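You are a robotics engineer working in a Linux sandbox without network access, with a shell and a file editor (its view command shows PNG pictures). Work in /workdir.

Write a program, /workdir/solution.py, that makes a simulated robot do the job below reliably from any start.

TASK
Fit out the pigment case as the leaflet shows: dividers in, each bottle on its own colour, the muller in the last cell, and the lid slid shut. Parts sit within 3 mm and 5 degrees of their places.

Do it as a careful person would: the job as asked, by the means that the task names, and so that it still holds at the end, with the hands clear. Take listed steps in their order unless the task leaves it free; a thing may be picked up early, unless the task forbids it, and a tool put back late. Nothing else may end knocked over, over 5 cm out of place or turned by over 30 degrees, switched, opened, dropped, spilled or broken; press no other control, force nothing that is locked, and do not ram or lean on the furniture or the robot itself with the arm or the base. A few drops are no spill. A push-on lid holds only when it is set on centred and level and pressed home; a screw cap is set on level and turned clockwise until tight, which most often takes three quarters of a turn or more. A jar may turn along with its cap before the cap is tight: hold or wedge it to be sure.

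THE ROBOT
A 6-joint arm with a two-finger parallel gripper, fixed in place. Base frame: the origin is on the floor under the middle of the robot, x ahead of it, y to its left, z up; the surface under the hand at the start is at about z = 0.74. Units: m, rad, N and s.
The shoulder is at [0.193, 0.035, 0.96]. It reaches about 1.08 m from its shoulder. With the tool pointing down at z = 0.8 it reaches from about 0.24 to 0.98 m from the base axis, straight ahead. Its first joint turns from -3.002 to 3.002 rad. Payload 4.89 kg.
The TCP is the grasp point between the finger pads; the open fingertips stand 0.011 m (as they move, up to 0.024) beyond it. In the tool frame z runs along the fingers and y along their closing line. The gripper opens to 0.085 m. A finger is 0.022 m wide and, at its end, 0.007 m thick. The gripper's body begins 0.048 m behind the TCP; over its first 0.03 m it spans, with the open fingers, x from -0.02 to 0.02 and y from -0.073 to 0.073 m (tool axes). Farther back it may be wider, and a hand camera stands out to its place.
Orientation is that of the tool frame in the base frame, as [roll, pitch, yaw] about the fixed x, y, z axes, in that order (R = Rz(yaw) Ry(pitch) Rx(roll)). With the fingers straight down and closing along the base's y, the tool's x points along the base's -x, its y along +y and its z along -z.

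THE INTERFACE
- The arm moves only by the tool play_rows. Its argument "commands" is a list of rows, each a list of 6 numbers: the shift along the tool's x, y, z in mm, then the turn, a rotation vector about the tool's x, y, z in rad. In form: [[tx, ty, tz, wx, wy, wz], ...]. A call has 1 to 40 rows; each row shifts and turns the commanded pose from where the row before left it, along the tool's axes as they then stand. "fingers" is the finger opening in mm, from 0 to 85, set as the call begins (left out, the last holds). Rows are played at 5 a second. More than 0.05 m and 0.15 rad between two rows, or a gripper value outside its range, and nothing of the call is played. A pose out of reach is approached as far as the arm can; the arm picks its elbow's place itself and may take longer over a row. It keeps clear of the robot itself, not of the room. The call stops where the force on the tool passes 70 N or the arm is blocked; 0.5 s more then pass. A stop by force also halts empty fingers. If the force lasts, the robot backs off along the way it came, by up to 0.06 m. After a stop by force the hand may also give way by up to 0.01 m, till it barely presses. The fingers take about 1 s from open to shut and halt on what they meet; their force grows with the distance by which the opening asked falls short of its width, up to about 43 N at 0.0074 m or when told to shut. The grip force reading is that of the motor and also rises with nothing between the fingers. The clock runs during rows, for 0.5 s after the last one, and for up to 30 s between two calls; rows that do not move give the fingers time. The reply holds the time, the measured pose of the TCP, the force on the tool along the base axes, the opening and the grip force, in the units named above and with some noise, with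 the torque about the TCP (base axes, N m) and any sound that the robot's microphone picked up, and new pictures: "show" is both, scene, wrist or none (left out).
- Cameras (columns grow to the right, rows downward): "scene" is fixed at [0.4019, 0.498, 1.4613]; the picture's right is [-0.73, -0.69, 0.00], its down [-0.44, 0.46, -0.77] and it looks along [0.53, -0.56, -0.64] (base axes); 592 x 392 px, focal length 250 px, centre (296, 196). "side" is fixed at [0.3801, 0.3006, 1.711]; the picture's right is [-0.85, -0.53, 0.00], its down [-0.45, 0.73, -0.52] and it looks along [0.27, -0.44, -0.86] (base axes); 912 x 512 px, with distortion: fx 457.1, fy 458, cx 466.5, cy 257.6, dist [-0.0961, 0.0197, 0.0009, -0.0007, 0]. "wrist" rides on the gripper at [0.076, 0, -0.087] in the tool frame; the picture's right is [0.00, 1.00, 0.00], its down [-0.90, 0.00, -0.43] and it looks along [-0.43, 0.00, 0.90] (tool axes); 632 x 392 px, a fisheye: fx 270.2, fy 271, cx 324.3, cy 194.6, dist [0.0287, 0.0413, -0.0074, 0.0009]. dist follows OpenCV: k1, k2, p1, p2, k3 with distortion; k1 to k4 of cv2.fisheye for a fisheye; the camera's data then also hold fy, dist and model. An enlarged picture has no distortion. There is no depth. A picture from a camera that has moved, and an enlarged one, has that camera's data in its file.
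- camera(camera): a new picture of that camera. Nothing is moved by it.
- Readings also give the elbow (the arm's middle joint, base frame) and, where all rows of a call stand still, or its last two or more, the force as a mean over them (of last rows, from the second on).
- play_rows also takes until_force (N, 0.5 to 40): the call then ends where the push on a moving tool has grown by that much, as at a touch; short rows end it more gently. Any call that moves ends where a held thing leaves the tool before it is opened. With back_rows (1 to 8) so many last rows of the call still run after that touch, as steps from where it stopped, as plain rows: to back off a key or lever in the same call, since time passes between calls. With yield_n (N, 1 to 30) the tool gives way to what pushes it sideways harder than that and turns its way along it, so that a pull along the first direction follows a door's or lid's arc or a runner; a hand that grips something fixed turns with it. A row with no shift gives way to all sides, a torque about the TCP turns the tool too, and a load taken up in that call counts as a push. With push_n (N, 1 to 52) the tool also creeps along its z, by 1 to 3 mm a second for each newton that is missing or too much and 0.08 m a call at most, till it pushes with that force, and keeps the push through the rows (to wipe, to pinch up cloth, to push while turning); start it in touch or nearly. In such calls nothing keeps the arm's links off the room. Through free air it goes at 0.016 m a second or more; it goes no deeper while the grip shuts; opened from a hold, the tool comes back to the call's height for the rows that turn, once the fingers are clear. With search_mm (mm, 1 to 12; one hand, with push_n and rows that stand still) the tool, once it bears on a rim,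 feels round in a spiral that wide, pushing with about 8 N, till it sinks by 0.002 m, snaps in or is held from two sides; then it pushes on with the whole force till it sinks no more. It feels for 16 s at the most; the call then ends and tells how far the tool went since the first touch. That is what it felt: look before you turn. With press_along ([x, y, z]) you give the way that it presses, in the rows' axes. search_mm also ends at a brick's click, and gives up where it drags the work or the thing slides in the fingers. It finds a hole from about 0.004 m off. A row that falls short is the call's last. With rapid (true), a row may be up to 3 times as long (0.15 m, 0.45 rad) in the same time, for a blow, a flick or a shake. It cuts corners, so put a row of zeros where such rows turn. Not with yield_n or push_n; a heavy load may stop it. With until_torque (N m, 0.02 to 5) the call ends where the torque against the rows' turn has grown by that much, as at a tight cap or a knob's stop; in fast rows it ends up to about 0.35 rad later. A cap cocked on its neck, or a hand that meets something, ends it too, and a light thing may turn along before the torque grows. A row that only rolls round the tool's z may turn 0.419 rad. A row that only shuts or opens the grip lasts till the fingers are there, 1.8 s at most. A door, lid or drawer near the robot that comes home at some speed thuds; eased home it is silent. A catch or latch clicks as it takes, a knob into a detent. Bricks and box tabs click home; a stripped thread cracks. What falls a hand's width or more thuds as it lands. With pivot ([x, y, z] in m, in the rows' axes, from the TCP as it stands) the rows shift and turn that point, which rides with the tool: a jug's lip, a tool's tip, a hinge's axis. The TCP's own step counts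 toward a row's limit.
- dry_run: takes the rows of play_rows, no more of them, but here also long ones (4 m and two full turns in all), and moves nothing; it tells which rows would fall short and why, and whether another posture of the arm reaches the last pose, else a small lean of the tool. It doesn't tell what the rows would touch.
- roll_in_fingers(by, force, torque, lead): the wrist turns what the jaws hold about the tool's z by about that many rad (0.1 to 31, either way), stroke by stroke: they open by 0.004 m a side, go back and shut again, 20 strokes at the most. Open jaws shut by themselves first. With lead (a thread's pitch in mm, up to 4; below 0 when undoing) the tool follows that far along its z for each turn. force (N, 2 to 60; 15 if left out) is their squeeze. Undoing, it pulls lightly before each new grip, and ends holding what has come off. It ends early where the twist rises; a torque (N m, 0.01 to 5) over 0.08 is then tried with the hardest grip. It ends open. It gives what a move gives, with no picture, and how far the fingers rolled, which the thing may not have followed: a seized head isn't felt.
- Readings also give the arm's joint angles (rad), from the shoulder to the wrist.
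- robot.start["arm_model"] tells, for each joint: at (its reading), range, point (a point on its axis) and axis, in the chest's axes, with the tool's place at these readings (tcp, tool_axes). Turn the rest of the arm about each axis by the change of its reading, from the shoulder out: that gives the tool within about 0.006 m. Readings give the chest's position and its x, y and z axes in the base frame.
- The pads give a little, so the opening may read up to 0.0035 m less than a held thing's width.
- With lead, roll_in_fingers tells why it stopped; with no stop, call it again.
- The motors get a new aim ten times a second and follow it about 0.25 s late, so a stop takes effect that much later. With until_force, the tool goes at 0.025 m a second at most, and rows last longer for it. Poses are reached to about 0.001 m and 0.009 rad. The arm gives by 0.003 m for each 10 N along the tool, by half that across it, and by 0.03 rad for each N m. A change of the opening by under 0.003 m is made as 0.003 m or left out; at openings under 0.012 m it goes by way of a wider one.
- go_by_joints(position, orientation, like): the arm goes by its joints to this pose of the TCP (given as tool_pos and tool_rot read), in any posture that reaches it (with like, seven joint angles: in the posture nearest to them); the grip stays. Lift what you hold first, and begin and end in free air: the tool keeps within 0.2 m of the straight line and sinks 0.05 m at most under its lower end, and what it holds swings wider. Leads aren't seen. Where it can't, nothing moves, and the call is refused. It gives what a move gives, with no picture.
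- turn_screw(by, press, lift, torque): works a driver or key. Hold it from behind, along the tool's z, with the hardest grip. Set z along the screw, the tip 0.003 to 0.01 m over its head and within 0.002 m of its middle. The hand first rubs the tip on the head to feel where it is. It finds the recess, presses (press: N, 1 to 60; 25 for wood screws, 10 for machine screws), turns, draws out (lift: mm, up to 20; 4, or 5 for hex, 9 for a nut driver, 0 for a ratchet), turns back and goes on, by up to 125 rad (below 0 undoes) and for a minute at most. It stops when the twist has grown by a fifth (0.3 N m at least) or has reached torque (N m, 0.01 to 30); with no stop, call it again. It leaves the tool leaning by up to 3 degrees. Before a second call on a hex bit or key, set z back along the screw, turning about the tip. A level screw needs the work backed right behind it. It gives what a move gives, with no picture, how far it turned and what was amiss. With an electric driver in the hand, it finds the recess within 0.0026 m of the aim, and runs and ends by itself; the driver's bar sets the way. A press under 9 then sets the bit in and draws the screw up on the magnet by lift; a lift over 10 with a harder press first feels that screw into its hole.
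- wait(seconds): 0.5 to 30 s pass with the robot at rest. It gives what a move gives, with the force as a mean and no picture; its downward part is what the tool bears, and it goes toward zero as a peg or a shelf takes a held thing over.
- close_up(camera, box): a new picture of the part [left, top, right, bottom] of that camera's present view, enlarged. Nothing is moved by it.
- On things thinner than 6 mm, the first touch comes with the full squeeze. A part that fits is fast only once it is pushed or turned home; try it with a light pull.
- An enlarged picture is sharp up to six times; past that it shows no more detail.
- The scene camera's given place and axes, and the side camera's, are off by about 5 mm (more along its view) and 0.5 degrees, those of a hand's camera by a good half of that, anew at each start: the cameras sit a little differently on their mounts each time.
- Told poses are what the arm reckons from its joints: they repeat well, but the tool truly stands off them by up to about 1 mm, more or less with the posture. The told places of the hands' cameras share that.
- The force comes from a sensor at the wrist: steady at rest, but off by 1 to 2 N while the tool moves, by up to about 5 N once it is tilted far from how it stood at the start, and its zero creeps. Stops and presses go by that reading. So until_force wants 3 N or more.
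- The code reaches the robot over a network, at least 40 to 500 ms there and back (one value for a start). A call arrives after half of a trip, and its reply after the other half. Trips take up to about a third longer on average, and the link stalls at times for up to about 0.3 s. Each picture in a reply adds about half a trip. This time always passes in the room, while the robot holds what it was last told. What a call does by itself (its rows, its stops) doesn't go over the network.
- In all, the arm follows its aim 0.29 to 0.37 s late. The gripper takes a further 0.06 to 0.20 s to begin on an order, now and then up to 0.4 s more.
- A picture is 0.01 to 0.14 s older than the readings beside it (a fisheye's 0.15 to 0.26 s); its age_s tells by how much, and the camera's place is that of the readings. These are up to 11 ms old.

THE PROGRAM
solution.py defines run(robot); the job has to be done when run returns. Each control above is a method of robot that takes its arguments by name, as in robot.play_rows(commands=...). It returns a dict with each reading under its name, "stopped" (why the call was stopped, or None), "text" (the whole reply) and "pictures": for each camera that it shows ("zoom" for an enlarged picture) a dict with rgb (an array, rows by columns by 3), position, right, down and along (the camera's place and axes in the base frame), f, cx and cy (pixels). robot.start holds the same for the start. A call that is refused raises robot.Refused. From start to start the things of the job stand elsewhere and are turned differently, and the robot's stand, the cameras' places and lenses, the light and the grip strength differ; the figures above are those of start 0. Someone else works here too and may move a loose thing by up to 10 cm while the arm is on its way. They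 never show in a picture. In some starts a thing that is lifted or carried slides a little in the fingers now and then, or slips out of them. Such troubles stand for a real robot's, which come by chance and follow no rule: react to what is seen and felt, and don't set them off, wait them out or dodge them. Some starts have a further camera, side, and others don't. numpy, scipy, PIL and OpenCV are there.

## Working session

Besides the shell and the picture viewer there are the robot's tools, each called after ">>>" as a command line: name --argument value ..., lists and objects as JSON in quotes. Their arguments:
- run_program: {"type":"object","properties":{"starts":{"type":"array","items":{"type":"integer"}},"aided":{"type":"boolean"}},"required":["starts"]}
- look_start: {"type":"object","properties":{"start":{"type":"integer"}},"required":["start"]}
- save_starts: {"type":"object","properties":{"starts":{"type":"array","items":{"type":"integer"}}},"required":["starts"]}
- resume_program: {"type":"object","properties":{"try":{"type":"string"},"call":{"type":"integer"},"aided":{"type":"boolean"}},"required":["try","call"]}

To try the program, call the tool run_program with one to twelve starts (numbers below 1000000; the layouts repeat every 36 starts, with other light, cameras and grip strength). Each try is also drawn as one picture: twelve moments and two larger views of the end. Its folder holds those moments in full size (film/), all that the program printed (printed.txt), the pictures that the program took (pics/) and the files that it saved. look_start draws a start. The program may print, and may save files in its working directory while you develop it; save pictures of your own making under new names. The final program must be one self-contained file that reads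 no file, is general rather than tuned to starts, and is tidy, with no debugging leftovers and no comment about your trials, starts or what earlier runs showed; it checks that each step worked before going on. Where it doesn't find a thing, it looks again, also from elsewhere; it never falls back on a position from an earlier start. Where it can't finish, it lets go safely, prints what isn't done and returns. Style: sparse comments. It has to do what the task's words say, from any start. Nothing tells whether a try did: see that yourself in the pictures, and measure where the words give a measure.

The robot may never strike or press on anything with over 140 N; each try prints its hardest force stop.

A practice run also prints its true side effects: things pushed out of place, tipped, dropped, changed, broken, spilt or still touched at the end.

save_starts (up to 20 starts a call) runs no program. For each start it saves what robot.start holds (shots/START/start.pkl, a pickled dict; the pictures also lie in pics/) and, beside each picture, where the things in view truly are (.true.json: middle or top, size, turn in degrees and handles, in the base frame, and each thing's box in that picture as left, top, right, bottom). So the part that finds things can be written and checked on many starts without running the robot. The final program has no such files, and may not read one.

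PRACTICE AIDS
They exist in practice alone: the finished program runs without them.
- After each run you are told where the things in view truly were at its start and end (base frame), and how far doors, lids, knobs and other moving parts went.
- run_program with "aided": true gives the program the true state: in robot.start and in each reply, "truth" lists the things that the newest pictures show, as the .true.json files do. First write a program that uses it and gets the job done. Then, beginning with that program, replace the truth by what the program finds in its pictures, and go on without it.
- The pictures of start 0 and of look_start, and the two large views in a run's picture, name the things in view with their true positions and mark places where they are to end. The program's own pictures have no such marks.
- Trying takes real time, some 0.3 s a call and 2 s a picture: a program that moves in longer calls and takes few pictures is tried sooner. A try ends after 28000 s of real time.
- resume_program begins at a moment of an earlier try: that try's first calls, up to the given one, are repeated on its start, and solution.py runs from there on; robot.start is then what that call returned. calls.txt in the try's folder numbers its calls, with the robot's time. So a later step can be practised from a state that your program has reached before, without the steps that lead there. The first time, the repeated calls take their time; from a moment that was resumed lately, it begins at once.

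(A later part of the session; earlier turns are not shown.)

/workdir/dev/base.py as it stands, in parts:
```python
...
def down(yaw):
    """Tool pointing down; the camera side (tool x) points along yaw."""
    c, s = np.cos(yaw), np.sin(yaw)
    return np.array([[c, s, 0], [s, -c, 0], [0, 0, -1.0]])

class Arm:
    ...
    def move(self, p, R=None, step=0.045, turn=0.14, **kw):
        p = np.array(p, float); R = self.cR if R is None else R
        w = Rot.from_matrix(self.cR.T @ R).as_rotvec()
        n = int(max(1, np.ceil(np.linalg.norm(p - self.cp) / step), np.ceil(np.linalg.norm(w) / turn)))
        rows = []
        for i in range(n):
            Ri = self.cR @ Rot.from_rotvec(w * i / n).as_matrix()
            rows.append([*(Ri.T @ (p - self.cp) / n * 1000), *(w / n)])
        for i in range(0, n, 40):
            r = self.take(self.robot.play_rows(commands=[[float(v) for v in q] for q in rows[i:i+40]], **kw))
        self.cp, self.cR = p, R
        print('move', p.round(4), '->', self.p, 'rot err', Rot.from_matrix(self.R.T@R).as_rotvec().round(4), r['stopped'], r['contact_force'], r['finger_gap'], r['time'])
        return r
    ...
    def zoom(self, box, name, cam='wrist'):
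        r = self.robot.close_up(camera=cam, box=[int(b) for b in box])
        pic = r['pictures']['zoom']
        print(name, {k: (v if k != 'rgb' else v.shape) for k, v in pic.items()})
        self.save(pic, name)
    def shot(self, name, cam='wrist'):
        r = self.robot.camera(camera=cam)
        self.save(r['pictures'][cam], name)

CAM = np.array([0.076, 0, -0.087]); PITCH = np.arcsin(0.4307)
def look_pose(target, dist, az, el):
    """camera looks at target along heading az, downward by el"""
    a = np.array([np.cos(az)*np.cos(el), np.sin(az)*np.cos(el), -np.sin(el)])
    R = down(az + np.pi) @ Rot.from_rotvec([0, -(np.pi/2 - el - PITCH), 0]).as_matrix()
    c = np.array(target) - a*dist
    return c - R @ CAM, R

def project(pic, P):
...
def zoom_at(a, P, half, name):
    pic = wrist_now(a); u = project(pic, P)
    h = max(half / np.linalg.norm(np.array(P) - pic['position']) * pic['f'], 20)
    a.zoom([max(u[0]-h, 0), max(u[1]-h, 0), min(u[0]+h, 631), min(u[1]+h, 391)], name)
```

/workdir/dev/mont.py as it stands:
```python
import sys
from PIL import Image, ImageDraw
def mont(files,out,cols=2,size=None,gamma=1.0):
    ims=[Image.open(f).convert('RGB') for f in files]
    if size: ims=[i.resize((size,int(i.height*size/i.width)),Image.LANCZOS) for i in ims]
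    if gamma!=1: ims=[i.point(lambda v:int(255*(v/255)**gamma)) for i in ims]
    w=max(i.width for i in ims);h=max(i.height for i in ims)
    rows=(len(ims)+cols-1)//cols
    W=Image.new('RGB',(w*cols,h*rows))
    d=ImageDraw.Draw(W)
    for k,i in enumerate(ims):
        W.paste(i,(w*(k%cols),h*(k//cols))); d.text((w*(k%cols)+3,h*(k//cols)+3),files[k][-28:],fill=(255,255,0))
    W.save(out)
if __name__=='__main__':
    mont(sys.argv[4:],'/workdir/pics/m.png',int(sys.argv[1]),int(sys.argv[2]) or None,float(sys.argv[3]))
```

View /workdir/pics/m1.png

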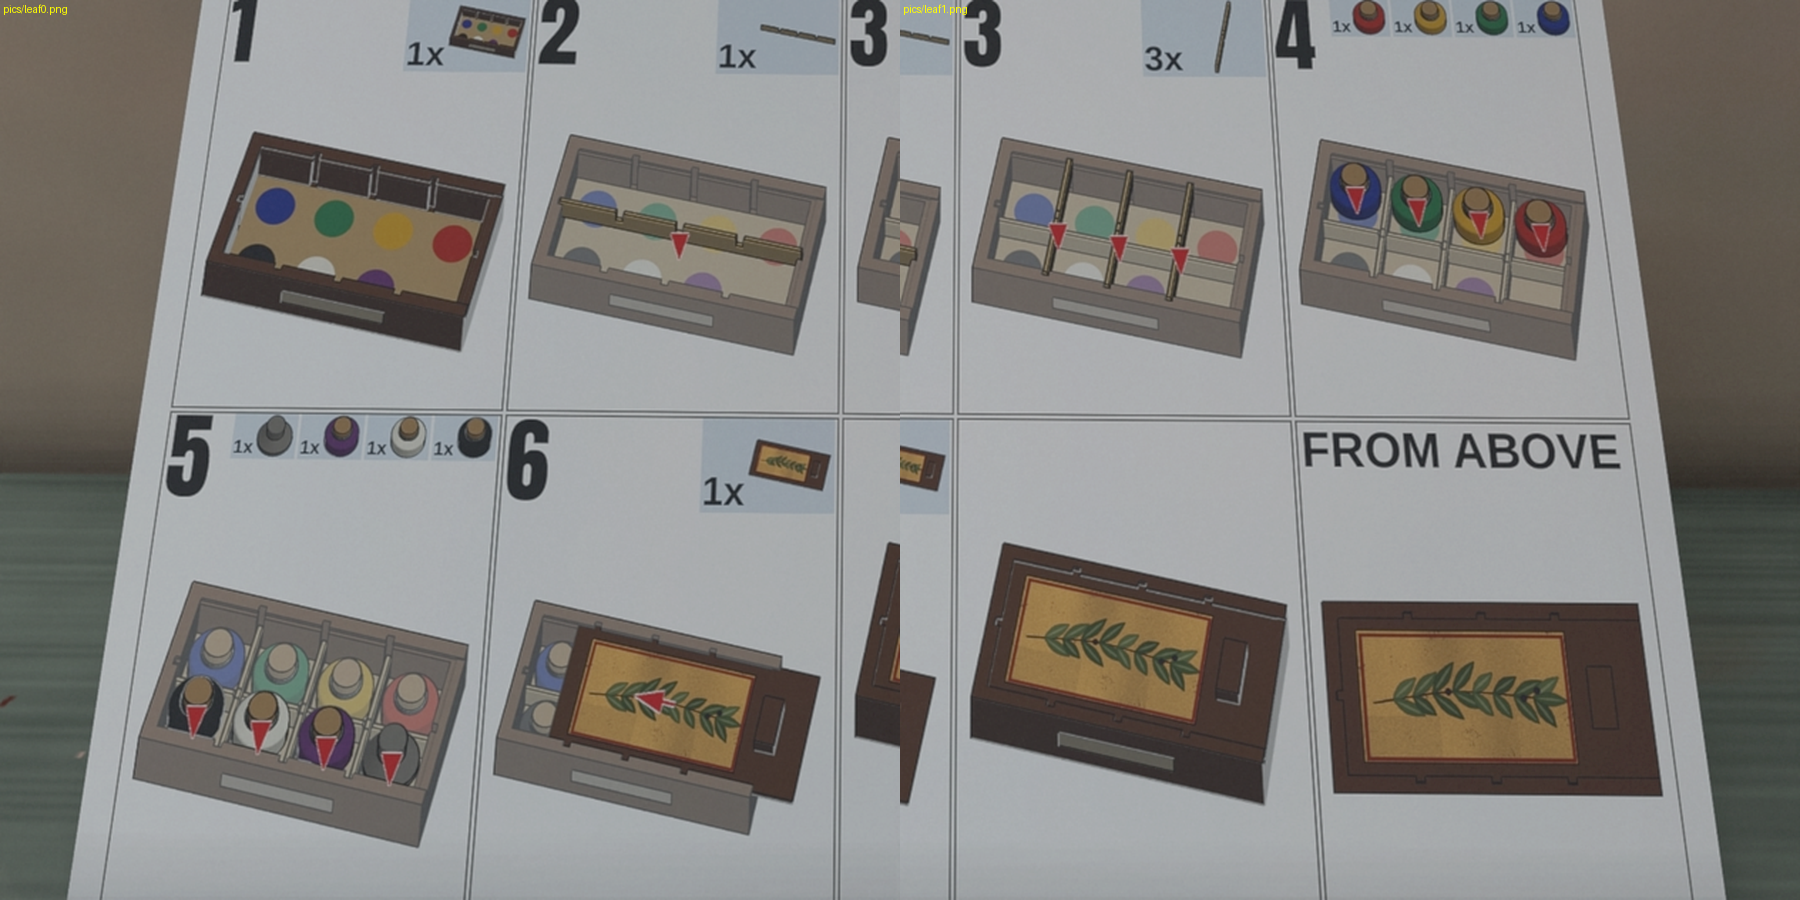

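View /workdir/pics/m.png

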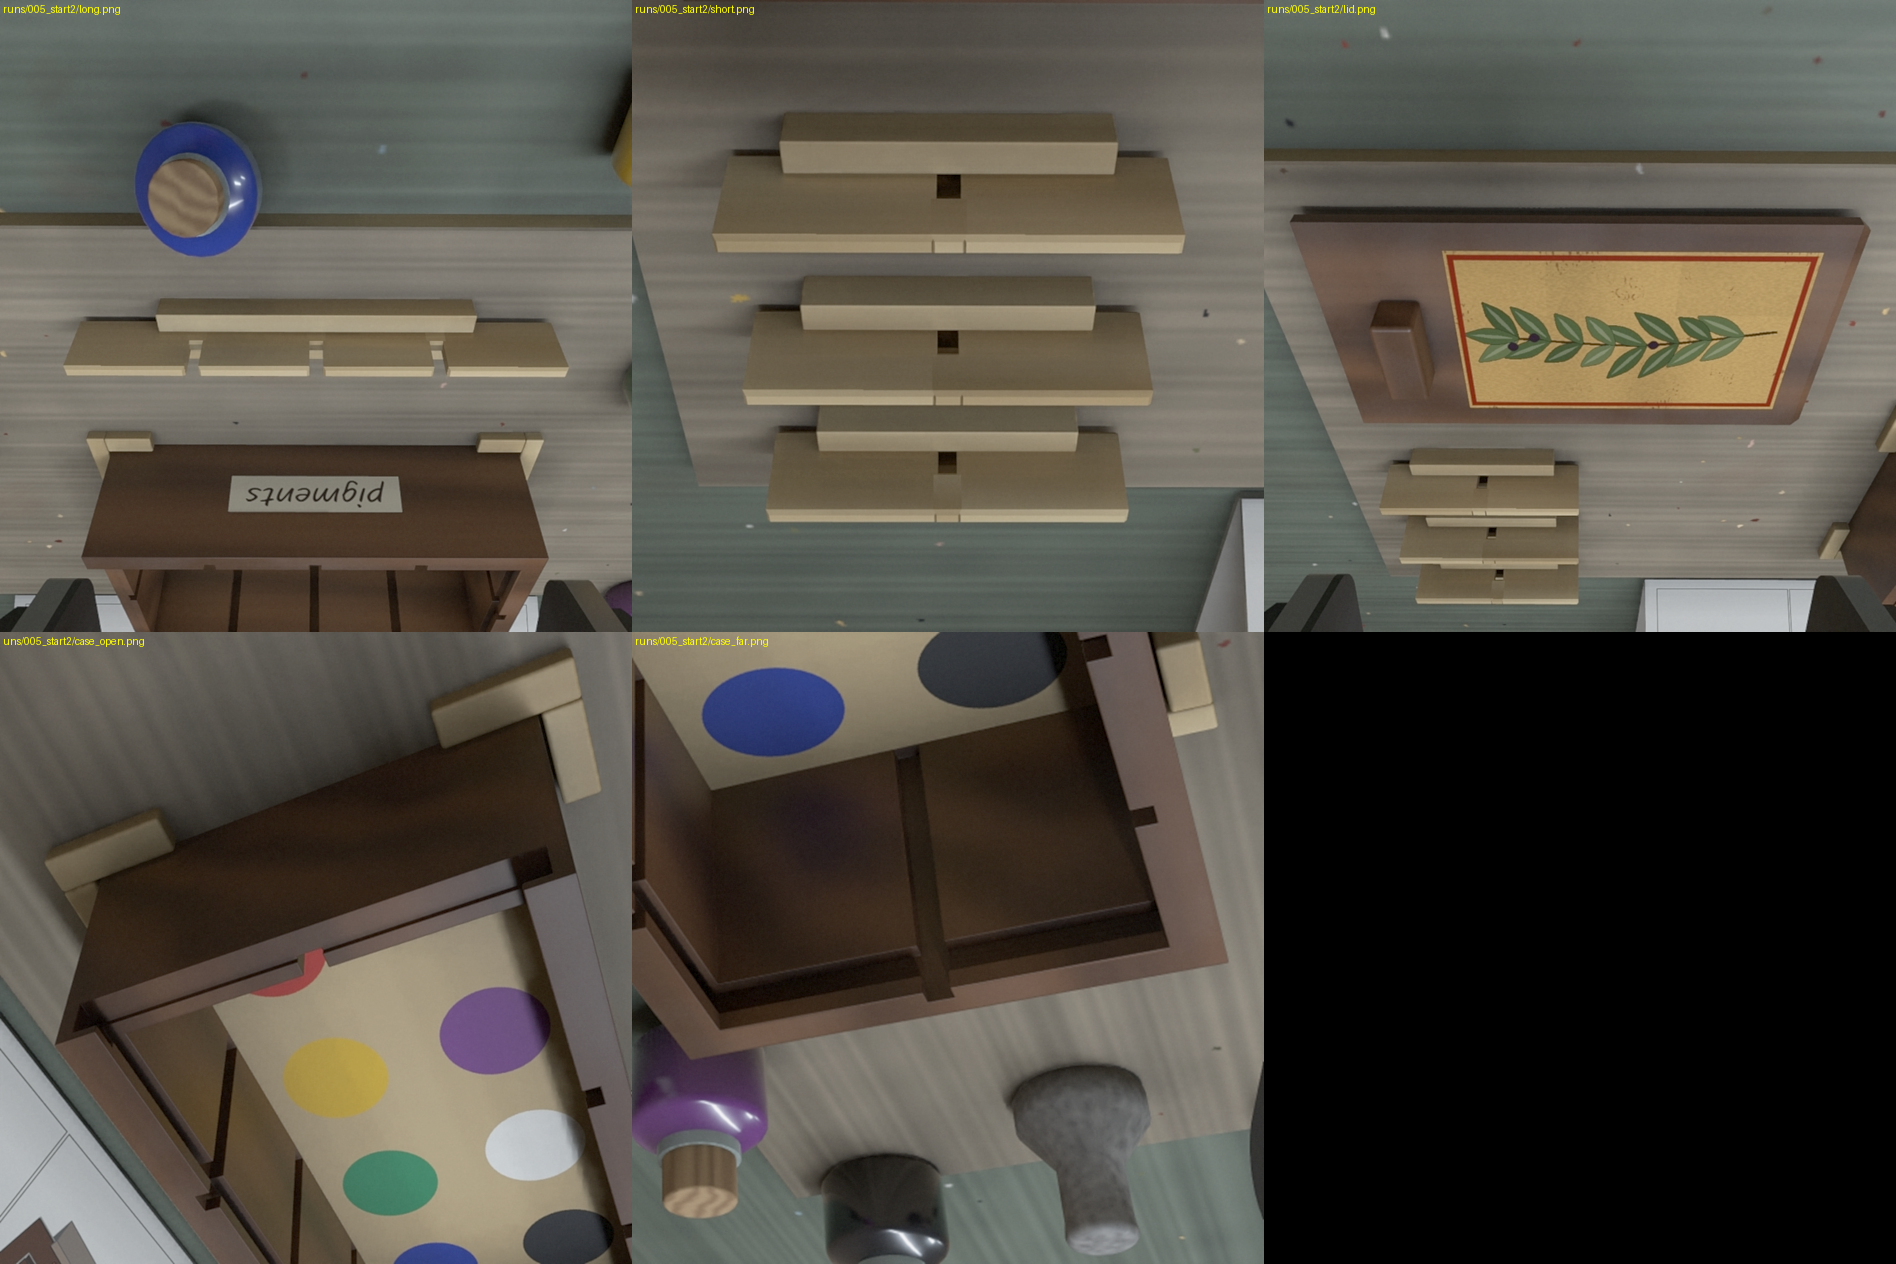

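```bash
cd /workdir; sed -i "s/        print(name, {k: (v if k != 'rgb' else v.shape) for k, v in pic.items()})/        pic['tool']=(r.get('tool_pos'),r.get('tool_rot')); print(name, pic['f'], pic['rgb'].shape)/" dev/base.py
cat > dev/e1.py <<'E'
def run(robot):
    a = Arm(robot)
    d=np.radians
    print(robot.start['truth'][:1] if isinstance(robot.start['truth'],list) else str(robot.start['truth'])[:400])
    sc=robot.start['pictures']['scene']
    # gripper shape
    P=sc['position']+np.array([0.30,0.12,-0.22])
    az=np.arctan2(0.12,0.30)
    a.move([0.6,-0.3,1.15], down(np.pi))
    a.move(P, down(az+np.pi))
    for g in (85,44,28,22,5):
        r=a.robot.play_rows(commands=[[0]*6]*3,fingers=g); print(g,r['finger_gap'],r['finger_force'])
        u=project(sc,P+[0,0,0.03]); a.zoom([u[0]-60,max(0,u[1]-50),u[0]+60,u[1]+40],f'g{g}','scene')
    a.move(P-[0,0,0.08], down(az+np.pi/2),fingers=22)
    u=project(sc,P); a.zoom([u[0]-100,max(0,u[1]-90),u[0]+100,u[1]+70],f'gside','scene')
    r=robot.close_up(camera='wrist',box=[100,100,200,200]); print(list(r), r['text'])
    a.move([0.6,-0.3,1.15], down(np.pi),fingers=85)
    for P,y in (([0.849,-0.27,0.95],np.pi),([0.7,-0.27,0.9],np.pi/2),([0.9,-0.6,0.9],np.pi/2)):
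        a.move(P,down(y))
        for k in range(4):
            a.cp,a.cR=a.p,a.R
            a.move(P,down(y))
        r=robot.wait(seconds=1); print(r['tool_pos'],r['tool_rot'],r['contact_force'],r['ft_torque'])
        r=robot.wait(seconds=1); print(r['tool_pos'],r['tool_rot'],r['contact_force'],r['ft_torque'])
    a.move([0.8,-0.45,0.9],down(np.pi),fingers=0)
    a.move([0.86,-0.47,0.80])
    r=a.move([0.86,-0.47,0.77],step=0.002,until_force=4); print(r['text']); print(list(r))
    r=robot.wait(seconds=1); print(r['text'])
    r=robot.play_rows(commands=[[0,0,-10,0,0,0]]); print(r['text'])
    r=robot.play_rows(commands=[[0,0,-45,0,0,0]]*4)
    r=robot.dry_run(commands=[[-500,0,0,0,0,0]]); print(r)
    r=robot.play_rows(commands=[[0,0,0,0,0,-0.4]]*12); print(r['text'], r['stopped'], list(r))
E
cat dev/base.py dev/e1.py > solution.py
```

```text
(no output)
```

>>> run_program --starts '[2]' --aided true

```text
start 2: the program ran to its end; ended at 60 s after 45 calls; force stops 0; side effects: none; picture: runs/006_start2/film.png
truly, at the start (base frame, m): long divider middle [0.704, -0.27, 0.772], turned -90.0 degrees; short divider middle [0.929, -0.615, 0.772], turned -90.0 degrees; short divider middle [0.879, -0.615, 0.772], turned -90.0 degrees; short divider middle [0.829, -0.615, 0.772], turned -90.0 degrees; ultramarine bottle middle [0.636, -0.313, 0.771], turned 102.0 degrees; malachite bottle middle [0.733, -0.094, 0.778], turned -77.0 degrees; yellow ochre bottle middle [0.608, -0.14, 0.761], turned 87.0 degrees; cinnabar bottle middle [0.642, 0.117, 0.771], turned 73.0 degrees; vine black bottle middle [0.924, 0.093, 0.778], turned 152.0 degrees; chalk white bottle middle [0.766, 0.092, 0.778], turned 110.0 degrees; violet earth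 bottle middle [0.954, -0.024, 0.778], turned 104.0 degrees; stone muller middle [0.845, 0.051, 0.778], turned 111.0 degrees; sliding lid middle [0.729, -0.56, 0.773], turned -90.0 degrees; pigment case middle [0.849, -0.27, 0.79], turned -90.0 degrees
truly, at the end (base frame, m): long divider middle [0.714, -0.274, 0.772], turned -89.0 degrees; short divider middle [0.947, -0.615, 0.772], turned -89.0 degrees; short divider middle [0.897, -0.616, 0.772], turned -89.0 degrees; short divider middle [0.847, -0.617, 0.772], turned -89.0 degrees; ultramarine bottle middle [0.648, -0.316, 0.766], turned 93.0 degrees; malachite bottle middle [0.739, -0.098, 0.778], turned -76.0 degrees; yellow ochre bottle middle [0.608, -0.14, 0.761], turned 87.0 degrees; cinnabar bottle middle [0.648, 0.112, 0.766], turned 79.0 degrees; vine black bottle middle [0.927, 0.093, 0.778], turned 153.0 degrees; chalk white bottle middle [0.769, 0.089, 0.778], turned 111.0 degrees; violet earth bottle middle [0.959, -0.024, 0.778], turned 105.0 degrees; stone muller middle [0.849, 0.049, 0.778], turned 112.0 degrees; sliding lid middle [0.743, -0.564, 0.773], turned -89.0 degrees; pigment case middle [0.86, -0.271, 0.79], turned -89.0 degrees; pigment case work board middle [0.82, -0.302, 0.752], turned -89.0 degrees; pigment case leaflet middle [1.069, -0.299, 0.873], turned -90.0 degrees
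 bottle', 'centre': [0.739, -0.098, 0.778], 'size': [0.044, 0.044, 0.052], 'yaw': -76.0, 'tilt': 0, 'foot_top_z': [0.752, 0.804]}, {'name': 'yellow ochre bottle', 'centre': [0.608, -0.14, 0.761], 'size': [0.044, 0.044, 0.052], 'yaw': 87.0, 'tilt': 92, 'foot_top_z': [0.731, 0.791]}, {'name': 'cinnabar bottle', 'centre': [0.648, 0.112, 0.766], 'size': [0.044, 0.044, 0.052], 'yaw': 79.0, 'tilt': 0, 'foot_top_z': [0.74, 0.792]}, {'name': 'vine black bottle', 'centre': [0.927, 0.093, 0.778], 'size': [0.044, 0.044, 0.052], 'yaw': 153.0, 'tilt': 0, 'foot_top_z': [0.752, 0.804]}, {'name': 'chalk white bottle', 'centre': [0.769, 0.089, 0.778], 'size': [0.044, 0.044, 0.052], 'yaw': 111.0, 'tilt': 0, 'foot_top_z': [0.752, 0.804]}, {'name': 'violet earth bottle', 'centre': [0.959, -0.024, 0.778], 'size': [0.044, 0.044, 0.052], 'yaw': 105.0, 'tilt': 0, 'foot_top_z': [0.752, 0.804]}, {'name': 'stone muller', 'centre': [0.849, 0.049, 0.778], 'size': [0.044, 0.044, 0.052], 'yaw': 112.0, 'tilt': 0, 'foot_top_z': [0.752, 0.804]}, {'name': 'sliding lid', 'centre': [0.743, -0.564, 0.773], 'size': [0.222, 0.108, 0.026], 'yaw': -89.0, 'tilt': 0, 'foot_top_z': [0.76, 0.786]}, {'name': 'pigment case', 'centre': [0.86, -0.271, 0.79], 'size': [0.229, 0.123, 0.076], 'yaw': -89.0, 'tilt': 0, 'foot_top_z': [0.752, 0.828]}, {'name': 'pigment case work board', 'centre': [0.82, -0.302, 0.752], 'size': [0.8, 0.3, 0.025], 'yaw': -89.0, 'tilt': 0, 'foot_top_z': [0.74, 0.765]}, {'name': 'pigment case leaflet', 'centre': [1.069, -0.299, 0.873], 'size': [0.42, 0.193, 0.265], 'yaw': -90.0, 'tilt': 0, 'foot_top_z': [0.74, 1.005]}], 'pictures': {}}
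time: 59.6
tool_pos: [0.7877, -0.3577, 1.0021]
tool_rot: [3.14, -0.016, -0.702]
contact_force: [-0.4, -0.2, -0.1]
ft_torque: [0.02, -0.07, 0.02]
finger_gap: 0.0
finger_force: 19.7
joint angles: [-0.621, 0.799, 0.0, 0.806, 1.621, 1.573, -3.063]
elbow: [0.3121, -0.1719, 1.2561]
out of reach, approached as far as the arm can: row 7 (row 7: joint 6 at its end (1 is at the shoulder); short by 0.001 m and 0.367 rad)
joints allow a turn about the tool's z of: [6.109, 0.0]
chest position: [0.0002, -0.0001, 0.96]
chest axes: [[1.0, 0.0, 0.0], [0.0, 1.0, 0.0], [0.0, 0.0, 1.0]] None ['stopped', 'text', 'time', 'tool_pos', 'tool_rot', 'contact_force', 'ft_torque', 'finger_gap', 'finger_force', 'joint angles', 'elbow', 'out of reach, approached as far as the arm can', "joints allow a turn about the tool's z of", 'chest position', 'chest axes', 'truth', 'pictures']
```

```bash
cd /workdir; grep -v -e '^chest' -e '^elbow' runs/006_start2/printed.txt | cut -c1-330; python3 dev/mont.py 3 0 0.6 runs/006_start2/g{85,44,28,22,5,side}.png
```

```text
[{'name': 'long divider', 'centre': [0.704, -0.27, 0.772], 'size': [0.214, 0.005, 0.034], 'yaw': -90.0, 'tilt': 0, 'foot_top_z': [0.755, 0.789]}]
move [ 0.6  -0.3   1.15] -> [ 0.6001 -0.3     1.1497] rot err [ 0.0016 -0.      0.0016] None [0.3, 0.2, -0.2] 0.0851 1.9
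move [ 0.7021 -0.5292  1.2408] -> [ 0.6698 -0.4587  1.2123] rot err [-0.0017  0.0019 -0.1169] None [0.1, 0.2, 0.6] 0.0851 3.8
85 0.0851 0.1
g85 1122.2 (392, 592, 3)
44 0.0435 0.0
g44 1122.2 (392, 592, 3)
28 0.0276 0.1
g28 1122.2 (392, 592, 3)
22 0.0217 0.1
g22 1122.2 (392, 592, 3)
5 0.0055 0.1
g5 1122.2 (392, 592, 3)
move [ 0.7021 -0.5292  1.1608] -> [ 0.6702 -0.4591  1.1317] rot err [-0.0004 -0.     -0.1133] None [-0.3, 0.1, 0.3] 0.0217 16.1
gside 631.2 (392, 592, 3)
['stopped', 'text', '3.97 times; it has an f, cx and cy of its own', 'truth', 'pictures'] 3.97 times; it has an f, cx and cy of its own
move [ 0.6  -0.3   1.15] -> [ 0.5956 -0.2192  1.1207] rot err [-0.0058  0.0037 -0.1166] None [-0.1, -0.5, 0.8] 0.0851 18.9
move [ 0.849 -0.27   0.95 ] -> [ 0.8464 -0.2179  0.9202] rot err [-0.0046 -0.0003 -0.1186] None [0.4, 0.4, 0.3] 0.0851 21.2
move [ 0.849 -0.27   0.95 ] -> [ 0.8492 -0.2701  0.95  ] rot err [0.0036 0.003  0.0046] None [-0.3, -0.5, -0.1] 0.0851 22.4
move [ 0.849 -0.27   0.95 ] -> [ 0.8492 -0.27    0.9502] rot err [ 0.0004 -0.003  -0.0016] None [0.0, 0.3, 0.2] 0.0851 23.3
move [ 0.849 -0.27   0.95 ] -> [ 0.8492 -0.2698  0.9503] rot err [ 0.0036  0.004  -0.0016] None [-0.4, 0.2, 0.2] 0.0851 24.2
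move [ 0.849 -0.27   0.95 ] -> [ 0.8482 -0.2705  0.9506] rot err [-0.0086 -0.002  -0.0016] None [0.1, 0.4, 0.3] 0.0851 25.2
[0.8482, -0.2704, 0.9505] [-3.133, -0.002, 3.14] [0.2, 0.3, 0.3] [-0.05, 0.04, 0.0]
[0.8482, -0.2704, 0.9506] [-3.133, -0.002, 3.14] [0.1, 0.5, 0.4] [-0.06, 0.02, 0.0]
move [ 0.7  -0.27  0.9 ] -> [ 0.6989 -0.2705  0.8995] rot err [-0.0004  0.002   0.0042] None [-0.1, 0.6, 0.4] 0.0851 31.5
move [ 0.7  -0.27  0.9 ] -> [ 0.7005 -0.2703  0.9   ] rot err [ 0.0006  0.002  -0.0058] None [0.3, 0.0, 0.1] 0.0851 32.4
move [ 0.7  -0.27  0.9 ] -> [ 0.6997 -0.2707  0.8998] rot err [0.0006 0.002  0.0032] None [0.2, 0.5, 0.4] 0.0851 33.4
move [ 0.7  -0.27  0.9 ] -> [ 0.7002 -0.269   0.9   ] rot err [0.0006 0.002  0.0032] None [0.3, -0.3, 0.7] 0.0851 34.3
move [ 0.7  -0.27  0.9 ] -> [ 0.6999 -0.2706  0.9001] rot err [-0.0016 -0.004  -0.0038] None [0.1, 0.4, 0.6] 0.0851 35.2
[0.6999, -0.2705, 0.9002] [-3.14, -0.004, 1.569] [-0.1, 0.0, 0.5] [0.0, 0.0, 0.01]
[0.6999, -0.2705, 0.9001] [-3.14, -0.004, 1.569] [-0.1, 0.2, 0.6] [-0.02, -0.01, 0.02]
move [ 0.9 -0.6  0.9] -> [ 0.8271 -0.4832  0.8987] rot err [ 0.0016 -0.002  -0.0018] None [-0.1, 0.4, 0.0] 0.0851 40.7
move [ 0.9 -0.6  0.9] -> [ 0.8274 -0.485   0.899 ] rot err [ 0.0046  0.     -0.0018] None [-0.6, 0.8, 0.4] 0.0851 41.6
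move [ 0.9 -0.6  0.9] -> [ 0.8278 -0.4861  0.8989] rot err [ 0.0086  0.004  -0.0018] None [-0.4, 0.7, 0.1] 0.0851 42.6
move [ 0.9 -0.6  0.9] -> [ 0.8274 -0.4883  0.8979] rot err [ 0.0106  0.004  -0.0018] None [0.2, 0.3, 0.5] 0.0851 43.5
move [ 0.9 -0.6  0.9] -> [ 0.8282 -0.4903  0.898 ] rot err [ 0.0116  0.012  -0.0017] None [0.5, 0.8, 0.7] 0.0851 44.5
[0.8283, -0.4902, 0.8979] [3.13, 0.012, 1.569] [0.7, 0.7, 0.8] [-0.1, 0.1, 0.01]
[0.8283, -0.4902, 0.8979] [3.13, 0.012, 1.569] [0.4, 0.7, 0.7] [-0.09, 0.07, 0.01]
move [ 0.8  -0.45  0.9 ] -> [ 0.7285 -0.3392  0.8952] rot err [-0.0056  0.017  -0.0056] None [-0.1, 0.0, 0.2] 0.0 50.8
move [ 0.86 -0.47  0.8 ] -> [ 0.7885 -0.3611  0.8134] rot err [-0.0036  0.016  -0.0036] None [-14.1, 3.7, 33.9] 0.0 52.1
move [ 0.86 -0.47  0.77] -> [ 0.7885 -0.3611  0.8135] rot err [-0.0036  0.016  -0.0056] stopped in row 3: the force on the tool changed by as much as was asked; the commanded pose now lies on the row's line, as far along as the tool got [-6.0, -0.2, 4.3] 0.0 53.3
time: 53.3
tool_pos: [0.7885, -0.3611, 0.8135]
tool_rot: [-3.138, 0.016, 3.136]
contact_force: [-6.0, -0.2, 4.3]
ft_torque: [0.05, -0.03, 0.04]
finger_gap: 0.0
finger_force: 19.8
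joint angles: [-0.628, 0.93, 0.0, 1.061, 2.005, 1.566, -0.621]
joints allow a turn about the tool's z of: [3.665, -2.443]
stopped in row 3: the force on the tool changed by as much as was asked; the commanded pose now lies on the row's line, as far along as the tool got
['stopped', 'text', 'time', 'tool_pos', 'tool_rot', 'contact_force', 'ft_torque', 'finger_gap', 'finger_force', 'joint angles', 'elbow', "joints allow a turn about the tool's z of", 'chest position', 'chest axes', 'stopped in row 3', 'truth', 'pictures']
time: 54.9
tool_pos: [0.7885, -0.3611, 0.8135]
tool_rot: [-3.138, 0.014, 3.136]
contact_force: [-5.9, -0.1, 4.2]
mean force: [-5.89, -0.11, 4.32]
ft_torque: [0.05, -0.01, 0.05]
finger_gap: 0.0
finger_force: 19.5
joint angles: [-0.627, 0.93, 0.0, 1.061, 2.005, 1.566, -0.621]
time: 55.8
tool_pos: [0.7892, -0.3606, 0.8197]
tool_rot: [-3.138, 0.012, 3.135]
contact_force: [-3.0, -0.2, -1.2]
ft_torque: [-0.03, 0.09, -0.01]
finger_gap: 0.0
finger_force: 19.7
joint angles: [-0.627, 0.925, 0.0, 1.054, 1.991, 1.567, -0.62]
joints allow a turn about the tool's z of: [3.665, -2.443]
{'stopped': None, 'text': 'would fall short: row 1 (row 1: joint 3 at its end (1 is at the shoulder); short by 0.421 m and 0.0 rad; no clear posture reaches the last pose from here)', 'would fall short': 'row 1 (row 1: joint 3 at its end (1 is at the shoulder); short by 0.421 m and 0.0 rad; no clear posture reaches the last pose
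time: 59.6
tool_pos: [0.7877, -0.3577, 1.0021]
tool_rot: [3.14, -0.016, -0.702]
contact_force: [-0.4, -0.2, -0.1]
ft_torque: [0.02, -0.07, 0.02]
finger_gap: 0.0
finger_force: 19.7
joint angles: [-0.621, 0.799, 0.0, 0.806, 1.621, 1.573, -3.063]
out of reach, approached as far as the arm can: row 7 (row 7: joint 6 at its end (1 is at the shoulder); short by 0.001 m and 0.367 rad)
joints allow a turn about the tool's z of: [6.109, 0.0]
```

View /workdir/pics/m.png

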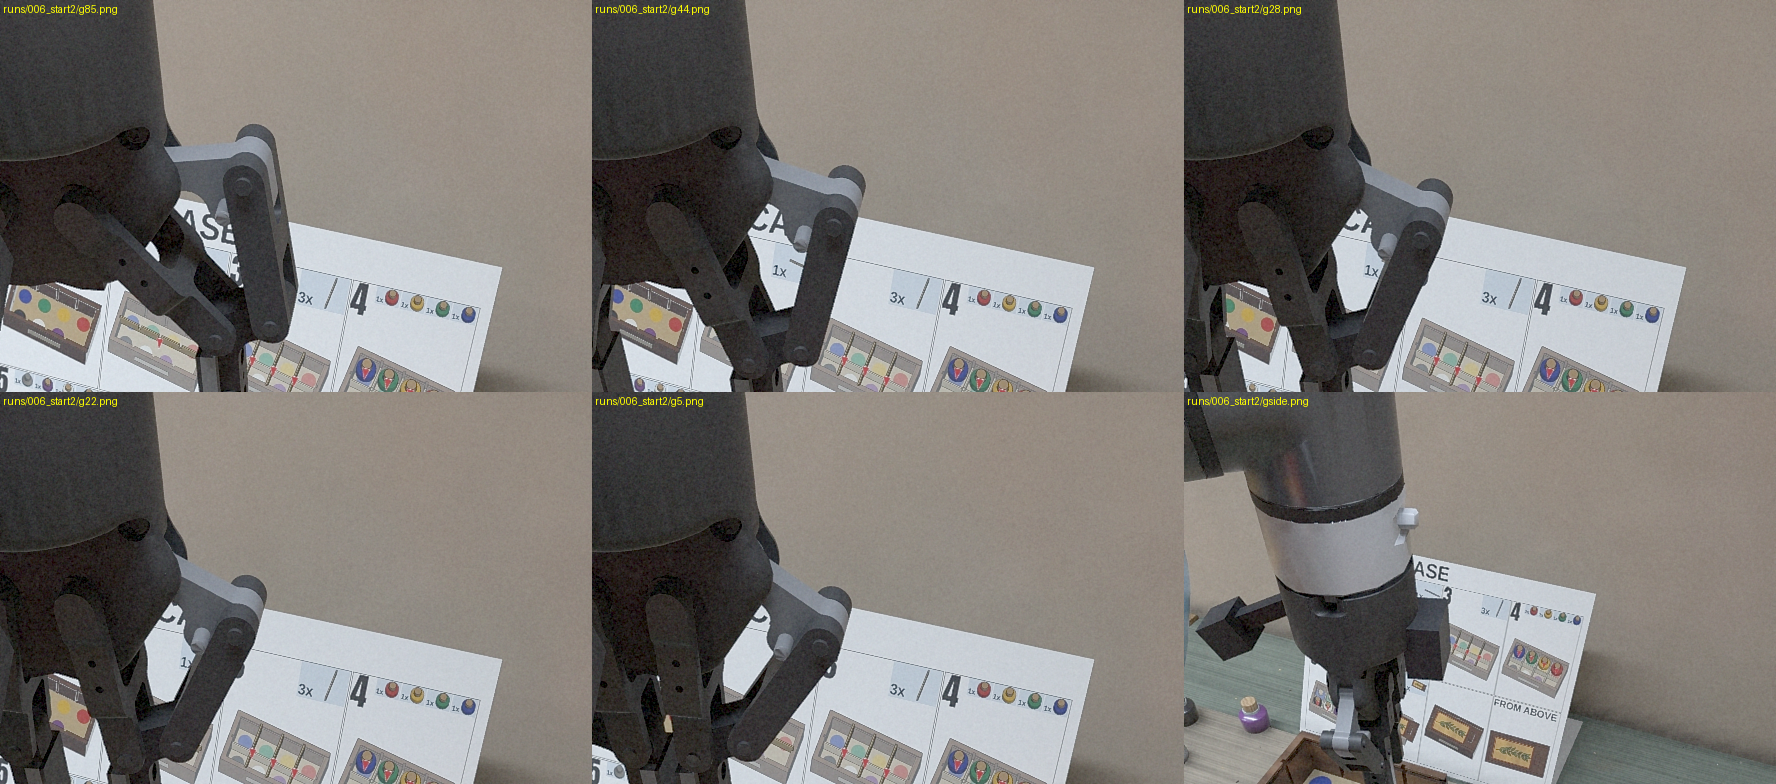

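```bash
cd /workdir; cat > dev/kin.py <<'E'
import numpy as np, pickle, json, glob
from scipy.spatial.transform import Rotation as Rot
def ik(p,R):
    z=R[:,2]; W=p-0.242*z-np.array([0.06,0,0.96])
    q1=np.arctan2(W[1],W[0])-np.arcsin(0.134/np.hypot(W[0],W[1]))
    e=np.array([np.cos(q1),np.sin(q1),0]); n=np.array([-e[1],e[0],0])
    a=np.cross(z,n); a/=np.linalg.norm(a)
    J=W-0.1*a
    return np.hypot(J@e,J[2])
def truth(s):
    T={}
    for f in glob.glob(f'/workdir/shots/{s}/pics/*.true.json'):
        for t in json.load(open(f))['things']: T[(t['name'],tuple(t['centre']))]=t
    return list(T.values())
def case(s):
    t=[t for t in truth(s) if t['name']=='long divider'][0]
    y=np.radians(t['yaw']); K=Rot.from_euler('z',y).as_matrix()
    o=np.array(t['centre'])+K@[0,0.145,0]; o[2]=0
    return o,K
def down(yaw):
    c, s = np.cos(yaw), np.sin(yaw)
    return np.array([[c, s, 0], [s, -c, 0], [0, 0, -1.0]])
if __name__=='__main__':
    seen=set()
    for s in range(36):
        o,K=case(s)
        key=(tuple(o.round(2)),round(K[0,0],1))
        if key in seen: continue
        seen.add(key)
        out=f'{s:2d} {o[:2].round(2)} '
        for v in (-0.02,0.03,0.08):
            tip=o+K@[0.345-0.025,v,0.777]
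            R=K@down(np.pi); out+=f'| vert {ik(tip-0.024*R[:,2],R):.3f} '
            best=None
            for roll in range(0,30):
                r=[]
                for t in range(0,61,5):
                    R=K@Rot.from_euler('x',roll,degrees=True).as_matrix()@Rot.from_euler('y',-t,degrees=True).as_matrix()@down(0)
                    tip=o+K@[0.345-0.04,v,0.778]
                    r.append((ik(tip-0.024*R[:,2],R),t))
                if min(r)[0]<0.814: best=(roll,[t for d,t in r if d<0.814][0]);break
            out+=str(best)
        print(out)
E
python3 dev/kin.py
```

```text
 0 [ 0.75 -0.22] | vert 0.754 (0, 0)| vert 0.794 (0, 0)| vert 0.834 (0, 5)
 1 [ 0.8  -0.17] | vert 0.764 (0, 0)| vert 0.806 (0, 0)| vert 0.849 (0, 15)
 2 [ 0.85 -0.27] | vert 0.864 (0, 20)| vert 0.904 (0, 40)| vert 0.945 (19, 35)
 3 [ 0.85 -0.17] | vert 0.806 (0, 0)| vert 0.849 (0, 15)| vert 0.892 (0, 50)
 4 [ 0.7  -0.17] | vert 0.683 (0, 0)| vert 0.723 (0, 0)| vert 0.764 (0, 0)
 5 [ 0.8  -0.22] | vert 0.794 (0, 0)| vert 0.834 (0, 5)| vert 0.876 (0, 25)
 6 [ 0.48 -0.58] | vert 0.706 (0, 0)| vert 0.749 (0, 0)| vert 0.792 (0, 0)
 7 [ 0.75 -0.17] | vert 0.723 (0, 0)| vert 0.764 (0, 0)| vert 0.806 (0, 0)
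 8 [ 0.7  -0.12] | vert 0.653 (0, 0)| vert 0.694 (0, 0)| vert 0.737 (0, 0)
 9 [ 0.52 -0.61] | vert 0.748 (0, 0)| vert 0.792 (0, 0)| vert 0.836 (0, 10)
10 [ 0.85 -0.12] | vert 0.780 (0, 0)| vert 0.824 (0, 5)| vert 0.869 (0, 30)
12 [ 0.75 -0.27] | vert 0.786 (0, 0)| vert 0.825 (0, 5)| vert 0.864 (0, 20)
19 [ 0.7  -0.22] | vert 0.715 (0, 0)| vert 0.754 (0, 0)| vert 0.794 (0, 0)
23 [0.54 0.44] | vert 0.618 (0, 0)| vert 0.663 (0, 0)| vert 0.708 (0, 0)
28 [0.65 0.55] | vert 0.754 (0, 0)| vert 0.800 (0, 0)| vert 0.846 (0, 20)
29 [ 0.9  -0.07] | vert 0.801 (0, 0)| vert 0.847 (0, 20)| vert 0.893 (8, 35)
30 [ 0.8  -0.12] | vert 0.737 (0, 0)| vert 0.780 (0, 0)| vert 0.824 (0, 5)
```

```bash
cd /workdir; python3 - <<'E'
s=open('dev/base.py').read()
s=s.replace("        self.cp, self.cR = p, R\n","""        if r['stopped'] and 'row\\'s line' in r['stopped']:
            dd=p-self.cp; p=self.cp+dd*((self.p-self.cp)@dd)/(dd@dd)
        elif r['stopped'] or 'out of reach' in r['text']:
            raise RuntimeError(r['text'])
        self.cp, self.cR = p, R
""")
s=s.replace("print('move', p.round(4), '->', self.p, 'rot err', Rot.from_matrix(self.R.T@R).as_rotvec().round(4), r['stopped'], r['contact_force'], r['finger_gap'], r['time'])",
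"print('move', p.round(4), 'err', ((self.p-p)*1000).round(1), (Rot.from_matrix(self.R@R.T).as_rotvec()*1000).round(0), bool(r['stopped']), r['contact_force'], r['ft_torque'], r['finger_gap'], r['finger_force'])")
s=s.replace("pic['tool']=(r.get('tool_pos'),r.get('tool_rot')); print(name, pic['f'], pic['rgb'].shape)","pic['tool']=(self.p,self.R)")
open('dev/base.py','w').write(s)
E
cat > dev/e1.py <<'E'
def run(robot):
    a = Arm(robot)
    d=np.radians
    a.move([0.75,-0.27,0.95], down(np.pi))
    for k in range(3): a.move(a.cp)
    for ax in range(3):
        print('axis',ax)
        for s in (1,1,1,1,-1,-1,-1,-1):
            a.move(a.cp+np.eye(3)[ax]*0.0005*s)
    print('down')
    for k in range(5): a.move(a.cp+[0,0,-0.01],step=0.005)
    for k in range(3): a.move(a.cp+[0,0,0.01],step=0.005)
    print('turn')
    for s in (1,1,1,1,-1,-1,-1,-1): a.move(a.cp,Rot.from_rotvec([0.003*s,0,0.003*s]).as_matrix()@a.cR)
    C=np.array([0.849,-0.27,0.758])
    for i,(az,el,dist) in enumerate([(0,70,.27),(60,65,.27),(110,75,.27),(0,50,.30),(-60,55,.30),(-110,65,.27),(-150,78,.27)]):
        a.move(a.cp*[1,1,0]+[0,0,0.98])
        t=np.array([np.cos(d(az))*np.cos(d(el)),np.sin(d(az))*np.cos(d(el)),-np.sin(d(el))])
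        _,R=look_pose(C,dist,d(az),d(el-12))
        a.move(C-t*dist-R@CAM,R)
        a.shot(f'cw{i}')
        zoom_at(a,C+[0,0,0.02],0.135,f'cz{i}')
    a.move([0.75,-0.27,1.0], down(d(100)))
    a.move(*look_pose([0.704,-0.22,0.79],0.2,d(-90),d(50)))
    zoom_at(a,[0.704,-0.19,0.765],0.03,'rack_long')
    a.move([0.75,-0.27,1.0], down(d(100)))
    a.move(*look_pose([0.829,-0.60,0.81],0.22,d(-90),d(40)))
    zoom_at(a,[0.829,-0.575,0.765],0.03,'rack_short')
    zoom_at(a,[0.729,-0.47,0.76],0.07,'lid_front')
    a.move([0.75,-0.27,1.0], down(d(180)))
    a.move(*look_pose([0.82,0.07,0.80],0.25,0,d(35)))
    zoom_at(a,[0.766,0.092,0.778],0.04,'white')
    zoom_at(a,[0.845,0.051,0.778],0.04,'muller')
    a.move(*look_pose([0.66,-0.14,0.78],0.27,0,d(50)))
    zoom_at(a,[0.608,-0.14,0.761],0.04,'yellow')
    sc=robot.start['pictures']['scene']
    P=np.array([0.62,-0.45,1.1]); v=P-sc['position']; v/=np.linalg.norm(v)
    y=np.cross(v,[0,0,-1]); y/=np.linalg.norm(y)
    R=down(np.arctan2(v[1],v[0])+np.pi+d(-170))
    a.move(P,down(d(100)))
    a.move(P,R,fingers=22)
    u=project(sc,P+[0,0,0.01]); a.zoom([u[0]-50,max(0,u[1]-33),u[0]+50,u[1]+33],f'g22','scene')
    zoom_at(a,P,0.05,'g22w')
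E
cat dev/base.py dev/e1.py > solution.py
```

```text
(no output)
```

>>> run_program --starts '[2]' --aided true

```text
start 2: the program ran to its end; ended at 92 s after 89 calls; force stops 0; side effects: none; picture: runs/007_start2/film.png
truly, at the start (base frame, m): long divider middle [0.704, -0.27, 0.772], turned -90.0 degrees; short divider middle [0.929, -0.615, 0.772], turned -90.0 degrees; short divider middle [0.879, -0.615, 0.772], turned -90.0 degrees; short divider middle [0.829, -0.615, 0.772], turned -90.0 degrees; ultramarine bottle middle [0.636, -0.313, 0.771], turned 102.0 degrees; malachite bottle middle [0.733, -0.094, 0.778], turned -77.0 degrees; yellow ochre bottle middle [0.608, -0.14, 0.761], turned 87.0 degrees; cinnabar bottle middle [0.642, 0.117, 0.771], turned 73.0 degrees; vine black bottle middle [0.924, 0.093, 0.778], turned 152.0 degrees; chalk white bottle middle [0.766, 0.092, 0.778], turned 110.0 degrees; violet earth bottle middle [0.954, -0.024, 0.778], turned 104.0 degrees; stone muller middle [0.845, 0.051, 0.778], turned 111.0 degrees; sliding lid middle [0.729, -0.56, 0.773], turned -90.0 degrees; pigment case middle [0.849, -0.27, 0.79], turned -90.0 degrees
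truly, at the end (base frame, m): long divider middle [0.704, -0.27, 0.772], turned -90.0 degrees; short divider middle [0.929, -0.615, 0.772], turned -90.0 degrees; short divider middle [0.879, -0.615, 0.772], turned -90.0 degrees; short divider middle [0.829, -0.615, 0.772], turned -90.0 degrees; ultramarine bottle middle [0.636, -0.313, 0.771], turned 102.0 degrees; malachite bottle middle [0.733, -0.094, 0.778], turned -77.0 degrees; yellow ochre bottle middle [0.608, -0.14, 0.761], turned 87.0 degrees; cinnabar bottle middle [0.642, 0.117, 0.771], turned 73.0 degrees; vine black bottle middle [0.924, 0.093, 0.778], turned 152.0 degrees; chalk white bottle middle [0.766, 0.092, 0.778], turned 110.0 degrees; violet earth bottle middle [0.954, -0.024, 0.778], turned 104.0 degrees; stone muller middle [0.845, 0.051, 0.778], turned 111.0 degrees; sliding lid middle [0.729, -0.56, 0.773], turned -90.0 degrees; pigment case work board middle [0.809, -0.3, 0.752], turned -90.0 degrees; pigment case middle [0.849, -0.27, 0.79], turned -90.0 degrees
, 0.0] 0.0851 0.1
move [ 0.842 -0.27   0.98 ] err [-0.1 -0.1  0.4] [ 1. -4. -2.] False [0.5, 0.7, -0.3] [-0.11, 0.05, -0.01] 0.0851 0.0
move [ 0.8378 -0.2893  0.9326] err [ 0.5 -0.2  0.1] [-1. -5.  1.] False [0.5, 0.4, -0.1] [-0.03, 0.07, 0.03] 0.0851 0.1
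move [ 0.8378 -0.2893  0.98  ] err [-0.1 -0.8  0.2] [-1. -5. -1.] False [1.3, 0.3, -0.4] [-0.01, 0.16, 0.02] 0.0851 0.0
move [ 0.8461 -0.2622  0.9338] err [ 0.2 -0.2  0.2] [-1.  3.  2.] False [-0.5, 0.1, 0.4] [-0.01, -0.09, 0.02] 0.0851 0.1
move [ 0.8461 -0.2622  0.98  ] err [ 0.4 -0.1  0. ] [-1.  3. -0.] False [0.2, 0.3, -0.5] [-0.05, 0.04, 0.0] 0.0851 0.1
move [ 0.763  -0.27    0.9438] err [0.  0.  0.7] [ 1.  0. -1.] False [-0.8, 1.1, -0.6] [-0.1, -0.18, -0.06] 0.0851 0.0
move [ 0.763 -0.27   0.98 ] err [ 0.1 -0.2  0.5] [3. 1. 2.] False [0.1, 0.9, -1.0] [-0.09, -0.08, -0.07] 0.0851 0.1
move [ 0.8143 -0.2098  0.9506] err [0.  0.  0.1] [ 0. -0.  1.] False [-1.2, 0.3, -0.2] [-0.07, -0.2, 0.05] 0.0851 0.1
move [ 0.8143 -0.2098  0.98  ] err [ 0.1 -0.3  0.6] [ 1. -1.  1.] False [-1.4, 0.6, -0.5] [-0.11, -0.23, 0.03] 0.0851 0.0
move [ 0.8566 -0.249   0.9326] err [ 0.1  0.1 -0.4] [ 1. -2. -1.] False [-0.8, 0.4, 0.8] [-0.06, -0.13, 0.02] 0.0851 0.1
move [ 0.8566 -0.249   0.98  ] err [-0.1  0.   0.3] [ 1. -2. -1.] False [-0.1, -0.1, 0.0] [-0.02, -0.02, -0.01] 0.0851 0.0
move [ 0.8338 -0.2788  0.9331] err [-0.2 -0.3 -0. ] [ 2.  4. -2.] False [0.0, 1.1, 0.3] [-0.14, 0.0, 0.01] 0.0851 0.0
move [ 0.75 -0.27  1.  ] err [ 0.  -0.6  0.3] [ 3. -0. -0.] False [0.4, 0.3, 0.0] [-0.04, 0.06, 0.0] 0.0851 0.0
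move [ 0.704  -0.1868  0.878 ] err [ 0.2 -0.4  0.2] [-0.  0.  3.] False [-0.2, 0.2, 0.8] [-0.02, -0.07, 0.01] 0.0851 0.2
move [ 0.75 -0.27  1.  ] err [ 0.2 -0.6  0.7] [-1. -1. -0.] False [-0.1, 0.3, -0.1] [-0.05, 0.0, -0.01] 0.0851 0.1
move [ 0.829  -0.5367  0.9037] err [-0.9  0.3  0.1] [-1.  3. -1.] False [-1.0, 0.0, 0.2] [-0.04, -0.16, 0.07] 0.0851 0.2
move [ 0.75 -0.27  1.  ] err [-0.1  0.2 -0.3] [-0. -1.  4.] False [-0.1, 0.1, 0.4] [0.0, -0.03, 0.01] 0.0851 0.1
move [0.7242 0.07   0.9051] err [-0.7 -0.5 -0.2] [-5. -2. -4.] False [0.0, 0.0, -0.8] [0.02, -0.09, 0.0] 0.0851 0.1
move [ 0.5818 -0.14    0.9216] err [-0.1 -0.4 -0.1] [ 1. -9.  4.] False [-0.3, 1.0, -0.5] [-0.12, -0.05, -0.04] 0.0851 0.0
move [ 0.62 -0.45  1.1 ] err [-0.6 -0.2 -0.4] [1. 6. 2.] False [-0.1, 0.4, -0.5] [-0.07, -0.01, 0.0] 0.0851 0.0
move [ 0.62 -0.45  1.1 ] err [-0.3 -0.2 -0.3] [-5.  2.  1.] False [0.3, 0.8, -0.2] [-0.12, 0.04, 0.02] 0.0224 0.1
```

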